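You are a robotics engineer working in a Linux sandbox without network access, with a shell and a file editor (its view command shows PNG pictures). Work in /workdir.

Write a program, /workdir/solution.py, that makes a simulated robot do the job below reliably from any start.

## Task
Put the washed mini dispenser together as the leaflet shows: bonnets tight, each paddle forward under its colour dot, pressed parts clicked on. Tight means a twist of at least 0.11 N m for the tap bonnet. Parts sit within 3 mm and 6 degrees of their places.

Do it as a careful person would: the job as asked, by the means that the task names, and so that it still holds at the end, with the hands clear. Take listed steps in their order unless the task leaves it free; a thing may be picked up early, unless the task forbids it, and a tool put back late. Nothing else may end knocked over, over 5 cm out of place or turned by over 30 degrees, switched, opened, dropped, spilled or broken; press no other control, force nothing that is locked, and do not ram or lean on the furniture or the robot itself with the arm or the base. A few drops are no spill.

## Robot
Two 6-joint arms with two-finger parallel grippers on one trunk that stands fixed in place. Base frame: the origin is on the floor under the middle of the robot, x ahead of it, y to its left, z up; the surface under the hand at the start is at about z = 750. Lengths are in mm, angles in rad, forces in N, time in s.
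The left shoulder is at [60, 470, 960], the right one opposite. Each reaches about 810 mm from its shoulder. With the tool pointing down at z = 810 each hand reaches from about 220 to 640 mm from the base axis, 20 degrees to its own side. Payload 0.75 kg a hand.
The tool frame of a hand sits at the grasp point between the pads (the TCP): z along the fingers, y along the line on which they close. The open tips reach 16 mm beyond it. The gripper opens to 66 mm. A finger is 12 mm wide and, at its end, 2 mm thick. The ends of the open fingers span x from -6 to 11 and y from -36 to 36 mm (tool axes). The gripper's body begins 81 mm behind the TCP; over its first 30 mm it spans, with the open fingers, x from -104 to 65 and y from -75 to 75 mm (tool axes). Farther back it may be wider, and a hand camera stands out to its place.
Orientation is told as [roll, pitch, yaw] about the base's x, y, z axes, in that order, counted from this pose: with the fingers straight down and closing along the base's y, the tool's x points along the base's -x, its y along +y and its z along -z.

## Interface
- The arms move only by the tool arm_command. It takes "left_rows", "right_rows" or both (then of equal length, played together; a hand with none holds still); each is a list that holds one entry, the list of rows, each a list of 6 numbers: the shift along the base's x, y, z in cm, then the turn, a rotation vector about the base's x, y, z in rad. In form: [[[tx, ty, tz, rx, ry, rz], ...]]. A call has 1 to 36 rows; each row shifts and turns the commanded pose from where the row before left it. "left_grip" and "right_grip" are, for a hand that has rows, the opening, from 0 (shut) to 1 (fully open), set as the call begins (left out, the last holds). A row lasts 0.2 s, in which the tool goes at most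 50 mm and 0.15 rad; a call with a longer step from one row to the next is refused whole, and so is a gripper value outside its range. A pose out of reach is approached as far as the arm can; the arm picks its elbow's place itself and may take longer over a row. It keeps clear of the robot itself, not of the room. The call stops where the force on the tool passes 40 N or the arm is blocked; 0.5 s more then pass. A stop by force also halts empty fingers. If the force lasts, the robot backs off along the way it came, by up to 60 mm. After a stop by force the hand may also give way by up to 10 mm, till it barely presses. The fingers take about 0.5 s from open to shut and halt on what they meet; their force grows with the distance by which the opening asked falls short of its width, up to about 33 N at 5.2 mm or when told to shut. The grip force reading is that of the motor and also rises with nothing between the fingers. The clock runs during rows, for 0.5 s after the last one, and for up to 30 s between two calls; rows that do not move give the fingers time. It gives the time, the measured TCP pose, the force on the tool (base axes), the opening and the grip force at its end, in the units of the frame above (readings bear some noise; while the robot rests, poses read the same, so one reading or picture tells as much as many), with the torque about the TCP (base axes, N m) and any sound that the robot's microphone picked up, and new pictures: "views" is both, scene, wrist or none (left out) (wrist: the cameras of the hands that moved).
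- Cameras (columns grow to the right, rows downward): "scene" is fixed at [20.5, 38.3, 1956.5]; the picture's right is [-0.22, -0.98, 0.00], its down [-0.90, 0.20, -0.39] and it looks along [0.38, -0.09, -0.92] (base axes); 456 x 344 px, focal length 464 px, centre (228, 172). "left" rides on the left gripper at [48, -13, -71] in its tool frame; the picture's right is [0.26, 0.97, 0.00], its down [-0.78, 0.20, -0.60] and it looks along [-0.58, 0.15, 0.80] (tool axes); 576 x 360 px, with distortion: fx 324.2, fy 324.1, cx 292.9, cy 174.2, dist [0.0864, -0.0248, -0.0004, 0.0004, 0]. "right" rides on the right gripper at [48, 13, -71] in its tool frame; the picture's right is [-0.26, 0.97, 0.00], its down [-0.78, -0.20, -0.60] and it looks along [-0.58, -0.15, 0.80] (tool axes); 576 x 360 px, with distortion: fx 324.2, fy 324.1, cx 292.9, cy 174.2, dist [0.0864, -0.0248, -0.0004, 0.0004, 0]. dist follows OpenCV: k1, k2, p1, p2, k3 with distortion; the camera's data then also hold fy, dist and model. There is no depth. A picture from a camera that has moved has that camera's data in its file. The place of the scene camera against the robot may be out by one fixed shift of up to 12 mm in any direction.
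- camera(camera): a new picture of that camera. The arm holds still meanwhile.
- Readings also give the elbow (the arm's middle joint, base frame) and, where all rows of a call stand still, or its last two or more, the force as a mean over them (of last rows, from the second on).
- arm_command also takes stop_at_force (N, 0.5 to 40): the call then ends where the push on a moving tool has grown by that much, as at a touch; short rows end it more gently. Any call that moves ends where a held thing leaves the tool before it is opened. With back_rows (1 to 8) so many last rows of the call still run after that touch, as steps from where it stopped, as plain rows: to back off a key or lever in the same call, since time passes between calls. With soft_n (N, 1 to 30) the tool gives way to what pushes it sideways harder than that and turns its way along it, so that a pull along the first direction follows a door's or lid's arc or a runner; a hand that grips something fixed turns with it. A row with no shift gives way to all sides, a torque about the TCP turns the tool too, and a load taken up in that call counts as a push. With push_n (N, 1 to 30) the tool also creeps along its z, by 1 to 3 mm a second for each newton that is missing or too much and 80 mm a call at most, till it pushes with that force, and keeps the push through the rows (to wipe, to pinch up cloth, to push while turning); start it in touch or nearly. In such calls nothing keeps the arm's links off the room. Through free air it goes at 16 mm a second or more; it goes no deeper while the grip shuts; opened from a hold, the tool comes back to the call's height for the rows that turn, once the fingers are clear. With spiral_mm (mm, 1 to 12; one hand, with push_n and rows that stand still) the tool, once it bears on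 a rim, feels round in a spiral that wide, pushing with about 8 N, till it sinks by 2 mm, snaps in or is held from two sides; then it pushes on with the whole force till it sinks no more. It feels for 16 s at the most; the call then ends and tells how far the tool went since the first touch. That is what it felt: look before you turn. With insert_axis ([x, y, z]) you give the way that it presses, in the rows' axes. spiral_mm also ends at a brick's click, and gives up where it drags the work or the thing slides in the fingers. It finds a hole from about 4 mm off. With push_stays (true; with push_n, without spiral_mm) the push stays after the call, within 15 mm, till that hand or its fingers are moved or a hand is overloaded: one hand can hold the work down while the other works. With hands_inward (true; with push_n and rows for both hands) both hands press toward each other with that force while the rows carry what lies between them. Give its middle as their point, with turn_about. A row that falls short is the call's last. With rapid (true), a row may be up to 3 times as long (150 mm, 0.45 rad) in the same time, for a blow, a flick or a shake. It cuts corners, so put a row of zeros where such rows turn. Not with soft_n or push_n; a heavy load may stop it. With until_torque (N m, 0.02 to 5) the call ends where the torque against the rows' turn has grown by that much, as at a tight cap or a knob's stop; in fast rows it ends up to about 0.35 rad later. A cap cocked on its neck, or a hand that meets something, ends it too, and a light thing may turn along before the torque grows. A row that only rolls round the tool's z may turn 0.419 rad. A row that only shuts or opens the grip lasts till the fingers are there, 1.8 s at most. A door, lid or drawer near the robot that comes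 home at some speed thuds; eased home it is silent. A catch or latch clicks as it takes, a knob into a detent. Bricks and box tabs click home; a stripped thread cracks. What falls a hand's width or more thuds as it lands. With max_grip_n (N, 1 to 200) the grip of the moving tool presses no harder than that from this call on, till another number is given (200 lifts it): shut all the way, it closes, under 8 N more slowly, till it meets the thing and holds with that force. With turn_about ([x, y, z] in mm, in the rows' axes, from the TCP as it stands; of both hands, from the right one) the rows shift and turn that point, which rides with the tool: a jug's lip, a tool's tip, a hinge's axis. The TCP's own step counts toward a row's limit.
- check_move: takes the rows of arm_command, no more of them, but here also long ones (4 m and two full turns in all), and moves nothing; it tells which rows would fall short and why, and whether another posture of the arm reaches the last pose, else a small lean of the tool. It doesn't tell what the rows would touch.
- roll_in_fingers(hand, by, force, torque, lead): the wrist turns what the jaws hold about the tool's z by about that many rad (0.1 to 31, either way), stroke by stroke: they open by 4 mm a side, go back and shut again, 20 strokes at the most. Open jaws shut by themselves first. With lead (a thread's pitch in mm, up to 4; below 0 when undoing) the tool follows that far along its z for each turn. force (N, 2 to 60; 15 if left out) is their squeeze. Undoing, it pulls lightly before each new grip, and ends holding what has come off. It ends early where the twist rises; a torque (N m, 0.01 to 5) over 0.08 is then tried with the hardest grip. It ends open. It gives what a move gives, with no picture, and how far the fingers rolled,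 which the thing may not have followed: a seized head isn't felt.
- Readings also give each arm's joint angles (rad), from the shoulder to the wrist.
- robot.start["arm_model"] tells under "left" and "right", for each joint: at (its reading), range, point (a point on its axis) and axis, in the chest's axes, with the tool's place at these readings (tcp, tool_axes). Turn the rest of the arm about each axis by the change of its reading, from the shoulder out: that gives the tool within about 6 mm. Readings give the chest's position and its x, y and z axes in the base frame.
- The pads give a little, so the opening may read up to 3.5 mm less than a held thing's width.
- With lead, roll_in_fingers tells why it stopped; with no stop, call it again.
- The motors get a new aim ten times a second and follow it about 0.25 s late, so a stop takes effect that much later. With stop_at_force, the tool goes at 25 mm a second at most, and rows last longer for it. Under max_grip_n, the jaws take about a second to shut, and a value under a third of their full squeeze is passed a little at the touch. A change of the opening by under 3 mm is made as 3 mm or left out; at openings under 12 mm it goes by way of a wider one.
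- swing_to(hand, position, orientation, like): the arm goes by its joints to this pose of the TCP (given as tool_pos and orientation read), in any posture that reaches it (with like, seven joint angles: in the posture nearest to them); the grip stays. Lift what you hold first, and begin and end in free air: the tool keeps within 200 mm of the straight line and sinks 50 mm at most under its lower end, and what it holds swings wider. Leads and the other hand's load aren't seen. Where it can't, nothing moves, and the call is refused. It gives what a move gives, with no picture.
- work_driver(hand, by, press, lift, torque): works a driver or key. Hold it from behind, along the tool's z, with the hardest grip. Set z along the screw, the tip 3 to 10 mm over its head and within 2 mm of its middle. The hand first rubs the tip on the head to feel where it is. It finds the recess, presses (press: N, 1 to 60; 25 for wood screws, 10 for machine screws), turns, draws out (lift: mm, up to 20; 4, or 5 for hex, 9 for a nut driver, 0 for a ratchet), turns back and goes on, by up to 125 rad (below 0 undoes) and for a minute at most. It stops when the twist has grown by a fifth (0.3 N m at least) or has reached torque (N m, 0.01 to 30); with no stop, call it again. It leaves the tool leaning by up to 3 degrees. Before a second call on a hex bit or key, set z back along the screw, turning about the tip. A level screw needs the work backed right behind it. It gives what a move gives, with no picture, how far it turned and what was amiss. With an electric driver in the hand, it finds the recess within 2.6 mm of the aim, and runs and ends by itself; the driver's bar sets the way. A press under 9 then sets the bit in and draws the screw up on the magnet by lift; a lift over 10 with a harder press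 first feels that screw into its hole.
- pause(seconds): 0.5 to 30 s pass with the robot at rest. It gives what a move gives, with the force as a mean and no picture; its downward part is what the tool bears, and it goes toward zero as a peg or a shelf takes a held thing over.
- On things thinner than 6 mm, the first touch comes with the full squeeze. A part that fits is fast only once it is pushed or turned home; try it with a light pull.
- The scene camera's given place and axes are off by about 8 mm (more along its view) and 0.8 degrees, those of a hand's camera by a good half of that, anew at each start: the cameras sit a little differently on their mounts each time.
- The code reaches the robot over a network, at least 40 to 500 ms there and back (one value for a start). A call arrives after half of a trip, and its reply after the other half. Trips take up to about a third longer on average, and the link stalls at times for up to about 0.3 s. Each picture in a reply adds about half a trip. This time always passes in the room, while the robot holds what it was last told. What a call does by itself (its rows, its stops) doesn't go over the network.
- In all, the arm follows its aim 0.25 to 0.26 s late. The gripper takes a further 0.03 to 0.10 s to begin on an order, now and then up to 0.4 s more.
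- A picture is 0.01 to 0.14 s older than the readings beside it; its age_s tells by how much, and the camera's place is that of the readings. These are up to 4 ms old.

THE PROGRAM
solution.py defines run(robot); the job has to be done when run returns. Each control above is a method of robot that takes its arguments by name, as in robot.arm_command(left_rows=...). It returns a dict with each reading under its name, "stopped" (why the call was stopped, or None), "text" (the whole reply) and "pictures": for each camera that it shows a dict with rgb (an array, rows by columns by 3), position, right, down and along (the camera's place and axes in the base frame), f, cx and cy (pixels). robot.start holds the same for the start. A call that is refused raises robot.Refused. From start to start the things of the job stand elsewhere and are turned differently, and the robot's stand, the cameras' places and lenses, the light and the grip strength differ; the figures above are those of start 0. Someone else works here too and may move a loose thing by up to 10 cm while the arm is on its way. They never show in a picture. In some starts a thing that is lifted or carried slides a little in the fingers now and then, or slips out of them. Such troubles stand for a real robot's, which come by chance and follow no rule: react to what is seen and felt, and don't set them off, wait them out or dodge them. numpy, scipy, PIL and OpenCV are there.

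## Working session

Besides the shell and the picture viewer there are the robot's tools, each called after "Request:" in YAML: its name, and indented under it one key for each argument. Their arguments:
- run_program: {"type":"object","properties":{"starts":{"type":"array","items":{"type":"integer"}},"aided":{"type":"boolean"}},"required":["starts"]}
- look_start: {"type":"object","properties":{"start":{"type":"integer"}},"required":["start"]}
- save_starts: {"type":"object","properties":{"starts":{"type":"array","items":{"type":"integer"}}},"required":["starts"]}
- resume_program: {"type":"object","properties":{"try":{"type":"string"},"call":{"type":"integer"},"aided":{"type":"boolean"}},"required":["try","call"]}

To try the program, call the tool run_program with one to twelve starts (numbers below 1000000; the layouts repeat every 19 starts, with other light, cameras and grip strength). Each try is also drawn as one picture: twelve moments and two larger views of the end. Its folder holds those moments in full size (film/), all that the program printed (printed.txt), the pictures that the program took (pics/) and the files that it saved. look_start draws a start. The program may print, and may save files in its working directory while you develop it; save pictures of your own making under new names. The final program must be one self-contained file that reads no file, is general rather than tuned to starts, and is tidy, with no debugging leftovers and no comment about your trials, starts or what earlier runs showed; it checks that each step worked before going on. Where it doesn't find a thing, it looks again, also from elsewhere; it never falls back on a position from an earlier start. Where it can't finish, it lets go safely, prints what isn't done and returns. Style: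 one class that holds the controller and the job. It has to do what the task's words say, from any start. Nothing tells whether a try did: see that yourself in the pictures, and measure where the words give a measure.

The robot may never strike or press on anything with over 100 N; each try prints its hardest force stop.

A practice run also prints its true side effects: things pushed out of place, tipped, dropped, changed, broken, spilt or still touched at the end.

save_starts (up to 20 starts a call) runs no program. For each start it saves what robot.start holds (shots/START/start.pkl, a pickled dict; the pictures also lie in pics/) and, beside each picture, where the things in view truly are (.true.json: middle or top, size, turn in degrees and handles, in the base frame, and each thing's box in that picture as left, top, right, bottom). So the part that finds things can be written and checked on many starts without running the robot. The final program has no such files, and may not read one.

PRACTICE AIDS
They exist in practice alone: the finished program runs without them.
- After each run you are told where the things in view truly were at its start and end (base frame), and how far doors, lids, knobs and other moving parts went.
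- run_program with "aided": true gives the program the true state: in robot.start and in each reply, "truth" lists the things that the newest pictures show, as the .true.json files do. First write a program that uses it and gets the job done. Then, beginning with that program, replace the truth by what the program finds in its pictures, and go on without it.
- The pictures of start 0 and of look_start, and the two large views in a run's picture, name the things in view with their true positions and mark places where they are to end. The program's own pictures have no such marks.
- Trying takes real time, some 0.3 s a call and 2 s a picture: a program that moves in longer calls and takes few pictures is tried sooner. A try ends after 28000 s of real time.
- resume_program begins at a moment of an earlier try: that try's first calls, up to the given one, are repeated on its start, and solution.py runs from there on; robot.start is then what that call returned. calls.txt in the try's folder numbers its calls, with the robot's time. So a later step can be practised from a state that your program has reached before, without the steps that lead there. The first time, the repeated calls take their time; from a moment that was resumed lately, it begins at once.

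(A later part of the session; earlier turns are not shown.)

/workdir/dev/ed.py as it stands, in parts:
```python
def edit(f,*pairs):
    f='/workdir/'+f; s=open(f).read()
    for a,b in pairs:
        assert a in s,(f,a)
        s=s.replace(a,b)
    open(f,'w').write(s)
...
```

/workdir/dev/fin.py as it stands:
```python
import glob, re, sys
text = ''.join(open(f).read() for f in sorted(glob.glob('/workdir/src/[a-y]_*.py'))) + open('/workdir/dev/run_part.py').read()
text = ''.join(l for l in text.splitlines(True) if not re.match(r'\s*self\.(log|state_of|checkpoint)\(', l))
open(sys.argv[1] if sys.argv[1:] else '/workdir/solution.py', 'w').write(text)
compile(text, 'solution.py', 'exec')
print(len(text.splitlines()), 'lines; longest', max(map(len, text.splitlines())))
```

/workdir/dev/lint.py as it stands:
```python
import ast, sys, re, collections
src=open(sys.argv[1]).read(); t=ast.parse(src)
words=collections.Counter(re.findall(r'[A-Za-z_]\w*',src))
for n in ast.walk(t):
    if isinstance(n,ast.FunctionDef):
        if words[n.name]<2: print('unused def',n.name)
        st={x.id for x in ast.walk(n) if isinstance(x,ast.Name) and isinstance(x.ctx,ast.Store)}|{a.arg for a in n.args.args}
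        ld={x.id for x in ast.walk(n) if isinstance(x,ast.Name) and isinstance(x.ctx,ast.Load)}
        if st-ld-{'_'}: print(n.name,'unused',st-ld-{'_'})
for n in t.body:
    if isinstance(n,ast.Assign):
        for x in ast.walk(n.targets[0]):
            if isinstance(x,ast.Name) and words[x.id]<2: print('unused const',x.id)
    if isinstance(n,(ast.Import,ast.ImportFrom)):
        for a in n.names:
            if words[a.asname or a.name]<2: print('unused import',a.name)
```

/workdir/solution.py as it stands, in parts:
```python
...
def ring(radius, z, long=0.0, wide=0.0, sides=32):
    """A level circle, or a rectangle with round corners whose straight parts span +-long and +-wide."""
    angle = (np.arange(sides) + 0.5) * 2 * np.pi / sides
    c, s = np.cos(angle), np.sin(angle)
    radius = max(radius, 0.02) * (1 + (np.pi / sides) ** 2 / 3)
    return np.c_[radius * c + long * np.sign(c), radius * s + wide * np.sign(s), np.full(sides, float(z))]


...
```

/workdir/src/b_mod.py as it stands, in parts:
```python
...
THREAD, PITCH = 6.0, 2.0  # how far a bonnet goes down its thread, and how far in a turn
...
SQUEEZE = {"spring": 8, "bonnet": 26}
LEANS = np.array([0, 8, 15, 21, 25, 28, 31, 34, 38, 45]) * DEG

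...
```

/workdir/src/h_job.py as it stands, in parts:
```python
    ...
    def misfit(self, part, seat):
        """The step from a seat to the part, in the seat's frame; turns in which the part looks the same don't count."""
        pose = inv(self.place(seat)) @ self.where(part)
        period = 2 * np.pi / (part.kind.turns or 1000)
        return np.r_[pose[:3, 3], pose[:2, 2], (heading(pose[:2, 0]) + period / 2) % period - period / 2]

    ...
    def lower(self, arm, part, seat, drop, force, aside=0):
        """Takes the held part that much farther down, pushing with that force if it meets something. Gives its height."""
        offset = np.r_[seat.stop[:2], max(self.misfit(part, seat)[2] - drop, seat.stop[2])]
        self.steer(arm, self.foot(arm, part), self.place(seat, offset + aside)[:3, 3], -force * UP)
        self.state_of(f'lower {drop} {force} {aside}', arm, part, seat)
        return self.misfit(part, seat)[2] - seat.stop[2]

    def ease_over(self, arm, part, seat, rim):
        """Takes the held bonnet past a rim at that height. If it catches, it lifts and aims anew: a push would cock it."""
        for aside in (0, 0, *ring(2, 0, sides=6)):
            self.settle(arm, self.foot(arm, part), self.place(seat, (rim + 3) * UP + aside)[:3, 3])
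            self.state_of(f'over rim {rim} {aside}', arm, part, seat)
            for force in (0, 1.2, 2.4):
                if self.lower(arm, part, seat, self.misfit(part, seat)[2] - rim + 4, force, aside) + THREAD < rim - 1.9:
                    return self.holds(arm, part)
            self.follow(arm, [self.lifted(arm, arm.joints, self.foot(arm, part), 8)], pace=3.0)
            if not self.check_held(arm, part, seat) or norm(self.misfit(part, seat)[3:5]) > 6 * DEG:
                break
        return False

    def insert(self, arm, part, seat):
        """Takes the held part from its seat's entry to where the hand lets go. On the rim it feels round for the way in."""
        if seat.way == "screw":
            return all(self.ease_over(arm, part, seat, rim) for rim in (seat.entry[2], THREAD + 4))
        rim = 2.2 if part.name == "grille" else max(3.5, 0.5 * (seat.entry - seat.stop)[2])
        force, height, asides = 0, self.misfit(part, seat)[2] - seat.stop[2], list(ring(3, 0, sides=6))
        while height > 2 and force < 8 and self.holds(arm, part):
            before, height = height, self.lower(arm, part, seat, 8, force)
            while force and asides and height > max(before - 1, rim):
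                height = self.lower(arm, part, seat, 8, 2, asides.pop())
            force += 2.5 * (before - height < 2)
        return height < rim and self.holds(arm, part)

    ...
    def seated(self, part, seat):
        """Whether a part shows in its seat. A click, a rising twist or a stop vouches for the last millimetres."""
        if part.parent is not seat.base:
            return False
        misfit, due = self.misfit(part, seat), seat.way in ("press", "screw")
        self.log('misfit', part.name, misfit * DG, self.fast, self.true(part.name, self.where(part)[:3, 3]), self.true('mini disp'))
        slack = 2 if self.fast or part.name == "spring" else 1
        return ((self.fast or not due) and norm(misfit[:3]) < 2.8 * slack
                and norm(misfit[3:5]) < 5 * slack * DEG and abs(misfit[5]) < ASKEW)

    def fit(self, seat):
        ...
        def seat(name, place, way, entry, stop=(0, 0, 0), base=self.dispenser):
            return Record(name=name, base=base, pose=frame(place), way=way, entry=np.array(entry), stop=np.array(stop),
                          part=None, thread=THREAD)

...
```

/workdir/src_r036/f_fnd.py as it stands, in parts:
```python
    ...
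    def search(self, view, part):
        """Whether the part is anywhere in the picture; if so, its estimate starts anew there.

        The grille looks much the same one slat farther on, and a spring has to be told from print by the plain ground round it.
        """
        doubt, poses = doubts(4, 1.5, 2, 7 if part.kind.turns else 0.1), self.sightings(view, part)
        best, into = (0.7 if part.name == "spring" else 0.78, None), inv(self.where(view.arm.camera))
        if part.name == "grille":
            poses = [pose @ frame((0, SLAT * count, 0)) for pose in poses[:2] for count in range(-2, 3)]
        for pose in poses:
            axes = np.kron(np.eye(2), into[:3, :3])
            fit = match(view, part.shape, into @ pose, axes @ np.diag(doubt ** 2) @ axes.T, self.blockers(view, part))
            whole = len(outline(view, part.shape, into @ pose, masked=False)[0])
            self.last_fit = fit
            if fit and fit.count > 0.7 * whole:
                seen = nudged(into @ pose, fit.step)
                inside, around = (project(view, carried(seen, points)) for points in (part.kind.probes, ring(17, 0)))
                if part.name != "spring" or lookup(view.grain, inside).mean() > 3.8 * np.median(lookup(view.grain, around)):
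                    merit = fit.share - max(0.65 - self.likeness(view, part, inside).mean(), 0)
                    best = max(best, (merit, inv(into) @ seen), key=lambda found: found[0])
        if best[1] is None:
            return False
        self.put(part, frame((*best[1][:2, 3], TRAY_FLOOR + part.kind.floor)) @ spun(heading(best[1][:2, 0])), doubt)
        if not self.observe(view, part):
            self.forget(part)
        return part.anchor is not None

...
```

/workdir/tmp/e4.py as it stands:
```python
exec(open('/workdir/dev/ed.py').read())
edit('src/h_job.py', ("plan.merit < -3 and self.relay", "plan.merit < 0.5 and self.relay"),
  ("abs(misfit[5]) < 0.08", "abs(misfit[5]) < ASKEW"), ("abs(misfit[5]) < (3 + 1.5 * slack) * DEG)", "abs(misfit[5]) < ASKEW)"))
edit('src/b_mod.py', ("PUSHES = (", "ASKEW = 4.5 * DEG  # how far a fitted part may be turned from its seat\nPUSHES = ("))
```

```bash
cd /workdir; cat src/d_est.py | sed -n 60,191p; grep -n "def check_dispenser" -A22 src/f_fnd.py
```

```text
        return self.left if arm is self.right else self.right

    def read_joints(self, name):
        """The six angles that move; those of the left arm are read as in a mirror."""
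        return np.delete(self.reply[name + "_joint angles"], 2) * ([-1, 1, 1, -1, 1, -1] if name == "left" else 1)

    def put(self, thing, pose, doubt, parent=None):
        """Starts a thing's estimate anew, at a pose in its parent's frame."""
        thing.anchor, thing.parent = pose, parent
        self.state[thing.index] = self.cover[thing.index] = self.cover[:, thing.index] = 0
        self.loosen(thing, doubt)

    def loosen(self, thing, doubt):
        """Adds to the doubt of a thing's pose: one figure for each axis, or rows of steps that it may have taken."""
        steps = np.diag(doubt) if np.ndim(doubt) == 1 else doubt
        self.cover[np.ix_(thing.index, thing.index)] += steps.T @ steps

    def note_joints(self, arm, joints):
        """Takes a new reading; the farther the arm went, the less is known of its wobble."""
        went, index = norm(joints - arm.joints), arm.index[9:]
        kept = np.exp(-went / 0.5 - min(went / 0.02, 0.15))
        self.state[index] *= kept
        self.cover[index] *= kept
        self.cover[:, index] *= kept
        self.cover[index, index] += (1 - kept ** 2) * WOBBLE ** 2
        arm.joints = joints

    def where(self, thing, state=None):
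        """The true pose of an arm's tool, a camera or a thing."""
        own = (self.state if state is None else state)[thing.index]
        if thing.anchor is None:
            return nudged(forward(thing.joints + own[:6])[0], own[9:] + np.r_[SHOULDER[thing.name] + own[6:9], 0, 0, 0])
        pose = nudged(thing.anchor, own)
        return pose if thing.parent is None else self.where(thing.parent, state) @ pose

    def seen_from(self, camera, thing):
        """A thing's pose in a camera's frame, and how that changes with the filter's state."""
        index, links = set(), [camera, thing]
        for link in links:
            index.update(link.index)
            links += [link.parent] if link.parent else []
        index = sorted(index)

        def relative(values):
            state = self.state.copy()
            state[index] = values
            return inv(self.where(camera, state)) @ self.where(thing, state)

        pose, jacobian = relative(self.state[index]), np.zeros((6, len(self.state)))
        jacobian[:, index] = slopes(lambda values: step_to(pose, relative(values)), self.state[index])
        return pose, jacobian

    def learn(self, view, thing, fitter):
        """Lets the fitter correct a thing's expected pose in a picture, and spreads that over the filter's state."""
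        guess, jacobian = self.seen_from(view.arm.camera, thing)
        doubt = jacobian @ self.cover @ jacobian.T + np.diag(doubts(0.03, 0.03, 0.02, 0.02) ** 2)
        fit = fitter(guess, doubt)
        if fit:
            gain = self.cover @ jacobian.T @ inv(doubt)
            change = gain @ fit.step
            self.state += change
            self.state += gain @ step_to(inv(self.where(view.arm.camera)) @ self.where(thing), nudged(guess, fit.step))
            self.cover += np.diag((0.03 * change) ** 2) - gain @ (doubt - fit.cover) @ gain.T
            self.cover = (self.cover + self.cover.T) / 2
        return fit

    def observe(self, view, thing, least=0.55):
        """The match of a thing where it is expected, or None; with it, its estimate and the arm's get better."""
        def fitter(guess, doubt):
            fit = match(view, thing.shape, guess, doubt, self.blockers(view, thing))
            if fit and fit.share > least and fit.surprise < 6 and self.grain_fits(view, thing, nudged(guess, fit.step)):
                return fit
        return self.learn(view, thing, fitter)

    @staticmethod
    def grain_fits(view, thing, pose):
        """Tells the coils of a spring from smooth things with a like outline."""
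        kind = thing.kind
        return not kind or lookup(view.grain, project(view, carried(pose, kind.probes))).mean() > 0.6 * kind.grain

    def track(self, view, thing, doubt, least=0.55):
        """Whether a thing shows that may have moved by up to about that much."""
        before, best = (self.state, self.cover), (0.0, self.state, self.cover)
        for rank, share in enumerate((0.06, 0.3, 1.0)):
            self.state, self.cover = (values.copy() for values in before)
            self.loosen(thing, share * doubt)
            fit = self.observe(view, thing, least)
            merit = fit.merit - 0.55 * rank / np.sqrt(fit.count) if fit else 0
            if merit > best[0]:
                best = merit, self.state, self.cover
            if best[0] > 0.88:
                break
        merit, self.state, self.cover = best
        return merit > 0

    def blockers(self, view, but):
        if but.parent is view.arm:
            return []
        into = inv(self.where(view.arm.camera))
        return [carried(into @ self.where(thing), thing.shape.faces) for thing in self.things
                if thing not in (but, self.surroundings) and thing.anchor is not None]

    # ------------------------------------------------------------ looking

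    def take_view(self, arm, **changes):
        view = prepare({**self.reply["pictures"][arm.name], **changes})
        view.arm = arm
        return view

    def snap(self, arm, grip=None):
        self.send(arm, np.zeros((1, 6)), grip, views="wrist")
        view = self.take_view(arm)
        self.mask_fingers(view)
        return view

    def mask_fingers(self, view):
        into = inv(self.where(view.arm.camera)) @ self.where(view.arm)
        for side in (1, -1):
            corners = carried(into, finger(view.arm.width, side, 0.8).faces).reshape(-1, 3)
            cv2.fillConvexPoly(view.free, cv2.convexHull(project(view, corners[corners[:, 2] > 3]).astype(np.int32)), 0)

    def calibrate_camera(self, arm):
        """The fingers tell how the camera sits on the hand.

        The brighter of two pictures has them before a light ground. The first fit is to their bare outline.
        """
        self.park(arm)
        rgb = np.maximum(self.robot.start["pictures"][arm.name]["rgb"], self.snap(arm).rgb.astype(np.uint8))
        fingers = Record(kind=None, parent=arm, anchor=np.eye(4), index=self.spare, shape=finger_edges(arm.width))
        for darkest in (0.6 * cv2.threshold(rgb[..., 1], 0, 255, cv2.THRESH_OTSU)[0], 0):
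            self.loosen(arm.camera, MOUNT_DOUBT / 4)
            self.observe(self.take_view(arm, rgb=np.maximum(rgb, darkest)), fingers)
187:    def check_dispenser(self, view, base=None, but=None):
188-        """Corrects the estimates of the dispenser, which may have been nudged, and of the parts on it.
189-
190-        A base is a part that counts even where little of it shows.
191-        """
192-        self.track(view, self.dispenser, doubts(5, 0, 0, 1.5), least=0.7)
193-        for part in self.fitted():
194-            if part is not but and (part is base or self.shown(view, part) > 0.6):
195-                self.observe(view, part)
196-
197-    def look_over(self):
198-        """Looks from farther off where the dispenser is now, anew if need be, and at the parts that can move on it."""
199-        arm, seen = self.right, False
200-        for spot, distance, slope, swing in OVERVIEWS:
201-            view = self.look(arm, carried(self.where(self.dispenser), spot), distance, slope * DEG, swing * DEG)
202-            if view is not None and self.track(view, self.dispenser, doubts(15, 0, 0, 5), least=0.7):
203-                seen = True
204-                for part in self.fitted():
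205-                    if part.name in PLAY and self.shown(view, part) > 0.5:
206-                        self.track(view, part, PLAY[part.name], least=0.75)
207-        if not seen and self.find_dispenser(arm):
208-            self.calibrate(arm, VIEWS["right"])
```

```bash
cd /workdir; for r in runs/044_*; do r=$(basename $r); echo "== $r"; sed -n "/STEP 5 /,/STEP 6 /p" runs/$r/dev.txt | awk '/settled/{print; getline; print; getline; print}' | sed 's/  */ /g; s/F \[.*part//; s/Tz [^<]*//' | cut -c1-130; done; ls runs | cut -c1-3 | sort -u | tail -12 | tr '\n' ' '; grep -n "def ring" -A6 src/a_geo.py
```

```text
== 044_start308
[252 1110s] settled  [ 0.22 -0.01 10.12 -1.26 -0.27 0.02] <[467.0, -148.0, 791.0] yaw 90.0 tilt 1 z [783.0, 798.0]> 
[253 1116s] lower 8 0 0  [ 0.76 1.27 6.48 -1.11 -0.6 0.47] <[468.0, -147.0, 788.0] yaw 90.0 tilt 2 z [780.0, 796.0]> 
[254 1120s] lower 8 0.0 0  [ 0.75 1.12 4.81 -1.1 -0.33 0.83] <[468.0, -147.0, 787.0] yaw 90.0 tilt 4 z [779.0, 796.0]> 
[304 1325s] settled  [-0.18 1.06 8.84 -0.27 -0.18 0.37] <[462.0, -146.0, 791.0] yaw 91.0 tilt 0 z [784.0, 798.0]> 
[305 1329s] lower 8 0 0  [-0.64 0.48 1. 0.02 -0.15 0.43] <[461.0, -147.0, 783.0] yaw 91.0 tilt 0 z [776.0, 790.0]> 
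[309 1343s] pic 76 right dispenser NO None
== 044_start313
[276 1322s] settled  [-0.19 0.09 9.64 -0.38 -0.1 0.02] <[371.0, -96.0, 792.0] yaw 88.0 tilt 1 z [784.0, 800.0]> 
[277 1327s] lower 8 0 0  [-0.37 1.11 4.23 -0.02 -0.29 0.38] <[372.0, -96.0, 787.0] yaw 88.0 tilt 2 z [777.0, 797.0]> 
[278 1331s] lower 8 0.0 0  [-0.45 0.83 3.61 -0.04 -0.2 0.48] <[372.0, -95.0, 786.0] yaw 88.0 tilt 3 z [775.0, 797.0]> 
[298 1399s] settled  [-0.31 0.26 8.72 -0.49 -0.63 -0.22] <[372.0, -96.0, 792.0] yaw 88.0 tilt 1 z [784.0, 800.0]> 
[299 1403s] lower 8 0 0  [ 0.29 1.17 5.36 -0.36 -0.85 0.14] <[373.0, -95.0, 789.0] yaw 88.0 tilt 1 z [780.0, 797.0]> 
[300 1406s] lower 8 0.0 0  [ 0.62 1.67 5.56 -0.47 -0.85 0.42] <[373.0, -95.0, 789.0] yaw 88.0 tilt 2 z [780.0, 797.0]> 
[324 1493s] settled  [-0.39 -0.25 8.77 0.06 -0.9 -0.35] <[372.0, -97.0, 791.0] yaw 88.0 tilt 1 z [783.0, 799.0]> 
[325 1499s] lower 8 0 0  [ 1.14 2.46 6.19 -0.07 -1.31 0.48] <[374.0, -95.0, 789.0] yaw 88.0 tilt 1 z [781.0, 797.0]> 
[326 1502s] lower 8 0.0 0  [ 1.25 2.61 5.97 -0.3 -1.05 0.74] <[374.0, -95.0, 789.0] yaw 88.0 tilt 1 z [781.0, 797.0]> 
[343 1585s] settled  [-0.05 0.35 9.63 -0.79 -0.16 0.05] <[372.0, -96.0, 792.0] yaw 88.0 tilt 2 z [785.0, 800.0]> 
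[344 1590s] lower 8 0 0  [ 0.16 1.94 5.2 -0.63 -0.33 0.64] <[373.0, -95.0, 788.0] yaw 88.0 tilt 2 z [779.0, 797.0]> 
[345 1594s] lower 8 0.0 0  [-0.27 1.21 2.84 -0.53 0.27 1.35] <[372.0, -95.0, 786.0] yaw 89.0 tilt 3 z [774.0, 797.0]> 
[367 1682s] settled  [-0.4 -0.32 8.74 -0.74 -0.03 -0.05] <[371.0, -97.0, 791.0] yaw 88.0 tilt 1 z [783.0, 799.0]> 
[368 1688s] lower 8 0 0  [-0.52 0.72 3.48 -0.42 -0.12 0.48] <[371.0, -96.0, 786.0] yaw 88.0 tilt 3 z [775.0, 797.0]> 
[369 1692s] lower 8 0.0 0  [-0.16 1.57 2.9 -0.33 -0.37 0.64] <[372.0, -96.0, 786.0] yaw 87.0 tilt 3 z [774.0, 797.0]> 
[390 1773s] settled  [-0.65 -0.09 8.76 -0.66 0.03 0.7 ] <[372.0, -96.0, 792.0] yaw 88.0 tilt 1 z [784.0, 799.0]> 
[391 1779s] lower 8 0 0  [ 0.14 2.83 5.78 -0.56 -0.52 1.46] <[373.0, -95.0, 788.0] yaw 89.0 tilt 1 z [780.0, 797.0]> 
[392 1783s] lower 8 0.0 0  [ 0.92 2.19 5.36 -0.77 -0.23 1.66] <[373.0, -95.0, 788.0] yaw 89.0 tilt 2 z [779.0, 797.0]> 
[419 1910s] settled  [-0.63 -0.04 7.08 0.49 -0.18 0.03] <[373.0, -93.0, 789.0] yaw 88.0 tilt 0 z [782.0, 796.0]> 
[420 1915s] lower 8 0 0  [ 2.78 -2. 7.59 0.07 0.3 -0.43] <[375.0, -95.0, 789.0] yaw 88.0 tilt 1 z [781.0, 796.0]> 
[421 1920s] lower 8 2.5 0  [ 2.26 -2.12 7.52 -0.45 0.06 -0.22] <[375.0, -95.0, 789.0] yaw 88.0 tilt 1 z [781.0, 797.0]> 
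[441 2009s] settled  [ 0.57 1.49 6.26 0.1 -0.6 -0.28] <[372.0, -91.0, 790.0] yaw 88.0 tilt 1 z [781.0, 798.0]> 
[442 2018s] lower 8 0 0  [ 0.08 -0.7 0.36 0.49 -0.17 -0.54] <[372.0, -92.0, 783.0] yaw 88.0 tilt 0 z [776.0, 790.0]> 
[446 2034s] pic 99 left dispenser NO None
== 044_start315
[255 1142s] settled  [-0.37 -0.33 9.08 -0.63 0.02 -0.18] <[361.0, -91.0, 792.0] yaw -90.0 tilt 1 z [784.0, 800.0]> 
[256 1147s] lower 8 0 0  [-1.02 0.9 1.73 0.15 -0.39 0.08] <[361.0, -91.0, 784.0] yaw -90.0 tilt 1 z [776.0, 792.0]> 
[260 1160s] pic 65 right dispenser NO None
== 044_start318
[266 1111s] settled  [-0.22 0.05 8.92 -0.46 1.45 0.49] <[461.0, -92.0, 795.0] yaw -89.0 tilt 2 z [786.0, 805.0]> 
[267 1118s] lower 8 0 0  [ 1.27 2.71 6.6 -0.49 0.43 0.81] <[463.0, -89.0, 794.0] yaw -89.0 tilt 4 z [782.0, 805.0]> 
[268 1122s] lower 8 0.0 0  [ 1.46 2.75 6.79 -0.56 0.45 0.84] <[463.0, -89.0, 794.0] yaw -89.0 tilt 4 z [782.0, 805.0]> 
[291 1203s] settled  [-0.05 0.34 9.3 -0.49 0.04 0.4 ] <[461.0, -92.0, 795.0] yaw -90.0 tilt 3 z [784.0, 806.0]> 
[292 1207s] lower 8 0 0  [-0.23 -0.01 2.64 0.05 -0.09 0.63] <[461.0, -93.0, 788.0] yaw -89.0 tilt 3 z [777.0, 799.0]> 
[293 1209s] lower 8 0.0 0  [-0.17 -0.88 0.99 0.37 -0.16 0.53] <[461.0, -93.0, 787.0] yaw -89.0 tilt 3 z [776.0, 798.0]> 
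== 044_start320
[265 1324s] settled  [-0.4 0.59 8.94 0.14 -0.14 0.03] <[361.0, -39.0, 791.0] yaw -90.0 tilt 0 z [784.0, 798.0]> 
[266 1328s] lower 8 0 0  [-0.33 0.19 0.98 0.39 0.07 0.19] <[362.0, -39.0, 783.0] yaw -90.0 tilt 1 z [776.0, 791.0]> 
[270 1344s] pic 68 right dispenser NO None
== 044_start321
[232 1159s] settled  [ 0.08 -0. 8.43 -0.63 0.11 0.15] <[376.0, 0.0, 791.0] yaw -89.0 tilt 0 z [784.0, 798.0]> 
[233 1166s] lower 8 0 0  [ 0.52 2.35 4.01 -0.59 -0.14 0.28] <[377.0, 2.0, 786.0] yaw -89.0 tilt 2 z [776.0, 796.0]> 
[234 1169s] lower 8 0.0 0  [ 0.34 1.58 2.83 -0.52 0.07 0.23] <[377.0, 2.0, 786.0] yaw -89.0 tilt 2 z [776.0, 796.0]> 
031 032 034 035 036 037 038 039 040 041 043 044 121:def ring(radius, z, long=0.0, wide=0.0, sides=32):
122-    """A level circle, or a rectangle with round corners whose straight parts span +-long and +-wide."""
123-    angle = (np.arange(sides) + 0.5) * 2 * np.pi / sides
124-    c, s = np.cos(angle), np.sin(angle)
125-    radius = max(radius, 0.02) * (1 + (np.pi / sides) ** 2 / 3)
126-    return np.c_[radius * c + long * np.sign(c), radius * s + wide * np.sign(s), np.full(sides, float(z))]
127-
```

```bash
cd /workdir; cp -r src src_r044; cat > tmp/e1.py <<'EOF'
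exec(open('/workdir/dev/ed.py').read())
edit('h_job.py',
('''        """Takes the held bonnet past a rim at that height. If it catches, it lifts and aims anew: a push would cock it."""
        for aside in (0, 0, *ring(2, 0, sides=6)):
''','''        """Takes the held part past a rim at that height. If it catches, it lifts and aims anew: a push would cock it."""
        depth, slack, forces = EASE[part.name]
        for aside in (0, 0, *ring(2, 0, sides=6)[[1, 4, 2, 5, 0, 3]]):
'''),
('''            for force in (0, 1.2, 2.4):
                if self.lower(arm, part, seat, self.misfit(part, seat)[2] - rim + 4, force, aside) + THREAD < rim - 1.9:
''','''            for force in forces:
                self.lower(arm, part, seat, self.misfit(part, seat)[2] - rim + depth, force, aside)
                if self.misfit(part, seat)[2] < rim - depth + slack:
'''),
('''        rim = 2.2 if part.name == "grille" else max(3.5, 0.5 * (seat.entry - seat.stop)[2])
''','''        if part.name == "grille":
            return self.ease_over(arm, part, seat, seat.entry[2])
        rim = max(3.5, 0.5 * (seat.entry - seat.stop)[2])
'''),
('''        slack = 2 if self.fast or part.name == "spring" else 1
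''','''        slack = 2 if self.fast or part.name == "spring" else 1
        if part.name == "grille":  # it lies low and level only within the pan's rim
            misfit[:2] /= 2
'''))
edit('b_mod.py',
('''LEANS = np.array(''','''# How far under a rim a part is aimed, by how much it may stay short of that, and the pushes that it gets
EASE = {"bonnet": (4, 2.1, (0, 1.2, 2.4)), "grille": (5, 1.3, (0, 0))}
LEANS = np.array('''))
EOF
cat dev/ed.py; python3 tmp/e1.py; diff -r src src_r044; cat dev/dall.sh; time SEED=1 dev/dall.sh 5 16; python3 dev/fin.py; python3 dev/lint.py solution.py
```

```text
def edit(f,*pairs):
    f='/workdir/'+f; s=open(f).read()
    for a,b in pairs:
        assert a in s,(f,a)
        s=s.replace(a,b)
    open(f,'w').write(s)
def between(f,a,b,new):
    f='/workdir/'+f; s=open(f).read(); i=s.index(a); k=s.index(b,i) if b else len(s)
    open(f,'w').write(s[:i]+new+s[k:])
#!/bin/bash
# dry runs of these layouts, two at a time
cd /workdir; echo "$@" | tr ' ' '\n' | xargs -P2 -I{} sh -c 'timeout 500 python3 dev/d1.py {} > tmp/dry/{}.txt 2>&1'
python3 dev/dsum.py "$@"
5 B-97 |0: l6/15° r7/8° |1: r6/25° |2: l4/15° r6/15° |3: l5/8° r5/21° |4: r6/0° |5: r7/0° r-1/28° |6: r7/0° |7: r8/0° |8: r6/0° |9: r7/0° |10: r5/0° Sr11 |11: r7/0° Sr11 |12: r6/0° |13: r6/0° total 507 4610 58.515478
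16 B-33 |0: l6/0° r5/25° |1: l6/0° r4/21° |2: l3/0° r4/31° |3: l4/0° r4/31° |4: r6/0° |5: r5/0° r2/28° |6: r5/15° |7: r8/0° |8: r5/15° |9: r7/0° |10: r5/15° Sr11 |11: r6/0° Sr11 |12: r-1/0° r-1/0° r2/8° r3/15° |13: r5/0° total 573 5318 89.040968
1759 lines; longest 124
unused def __init__
Traceback (most recent call last):
  File "/workdir/tmp/e1.py", line 2, in <module>
    edit('h_job.py',
    ~~~~^^^^^^^^^^^^
    ('''        """Takes the held bonnet past a rim at that height. If it catches, it lifts and aims anew: a push would cock it."""
    ^^^^^^^^^^^^^^^^^^^^^^^^^^^^^^^^^^^^^^^^^^^^^^^^^^^^^^^^^^^^^^^^^^^^^^^^^^^^^^^^^^^^^^^^^^^^^^^^^^^^^^^^^^^^^^^^^^^^^^^^^^^^^^^
    ...<19 lines>...
                misfit[:2] /= 2
                ^^^^^^^^^^^^^^^
    '''))
    ^^^^^
  File "<string>", line 2, in edit
FileNotFoundError: [Errno 2] No such file or directory: '/workdir/h_job.py'

real	1m30.201s
user	2m27.652s
sys	0m0.722s
```

```bash
cd /workdir; sed -i "s#edit('h_job.py'#edit('src/h_job.py'#; s#edit('b_mod.py'#edit('src/b_mod.py'#" tmp/e1.py; python3 tmp/e1.py; diff -r src src_r044;  time SEED=1 dev/dall.sh 5 16; python3 dev/fin.py; python3 dev/lint.py solution.py
```

```text
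diff -r src/b_mod.py src_r044/b_mod.py
146,147d145
< # How far under a rim a part is aimed, by how much it may stay short of that, and the pushes that it gets
< EASE = {"bonnet": (4, 2.1, (0, 1.2, 2.4)), "grille": (5, 1.3, (0, 0))}
diff -r src/h_job.py src_r044/h_job.py
58,60c58,59
<         """Takes the held part past a rim at that height. If it catches, it lifts and aims anew: a push would cock it."""
<         depth, slack, forces = EASE[part.name]
<         for aside in (0, 0, *ring(2, 0, sides=6)[[1, 4, 2, 5, 0, 3]]):
---
>         """Takes the held bonnet past a rim at that height. If it catches, it lifts and aims anew: a push would cock it."""
>         for aside in (0, 0, *ring(2, 0, sides=6)):
63,65c62,63
<             for force in forces:
<                 self.lower(arm, part, seat, self.misfit(part, seat)[2] - rim + depth, force, aside)
<                 if self.misfit(part, seat)[2] < rim - depth + slack:
---
>             for force in (0, 1.2, 2.4):
>                 if self.lower(arm, part, seat, self.misfit(part, seat)[2] - rim + 4, force, aside) + THREAD < rim - 1.9:
76,78c74
<         if part.name == "grille":
<             return self.ease_over(arm, part, seat, seat.entry[2])
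<         rim = max(3.5, 0.5 * (seat.entry - seat.stop)[2])
---
>         rim = 2.2 if part.name == "grille" else max(3.5, 0.5 * (seat.entry - seat.stop)[2])
236,237d231
<         if part.name == "grille":  # it lies low and level only within the pan's rim
<             misfit[:2] /= 2
5 B-97 |0: l6/15° r7/8° |1: r6/25° |2: l4/15° r6/15° |3: l5/8° r5/21° |4: r6/0° |5: r7/0° r-1/28° |6: r7/0° |7: r8/0° |8: r6/0° |9: r7/0° |10: r5/0° Sr11 |11: r7/0° Sr11 |12: r6/0° |13: r6/0° total 507 4610 62.021393
16 B-33 |0: l6/0° r5/25° |1: l6/0° r4/21° |2: l3/0° r4/31° |3: l4/0° r4/31° |4: r6/0° |5: r5/0° r2/28° |6: r5/15° |7: r8/0° |8: r5/15° |9: r7/0° |10: r5/15° Sr11 |11: r6/0° Sr11 |12: r-1/0° r-1/0° r2/8° r3/15° |13: r5/0° total 573 5318 93.532442
1767 lines; longest 124
unused def __init__
real	1m34.466s
user	2m34.432s
sys	0m0.571s
```

```bash
cd /workdir; cp solution.py final_r045.py; cp -r src src_r045; grep -c "self.log\|truth" solution.py; python3 -c "import solution"
```

```text
0
```

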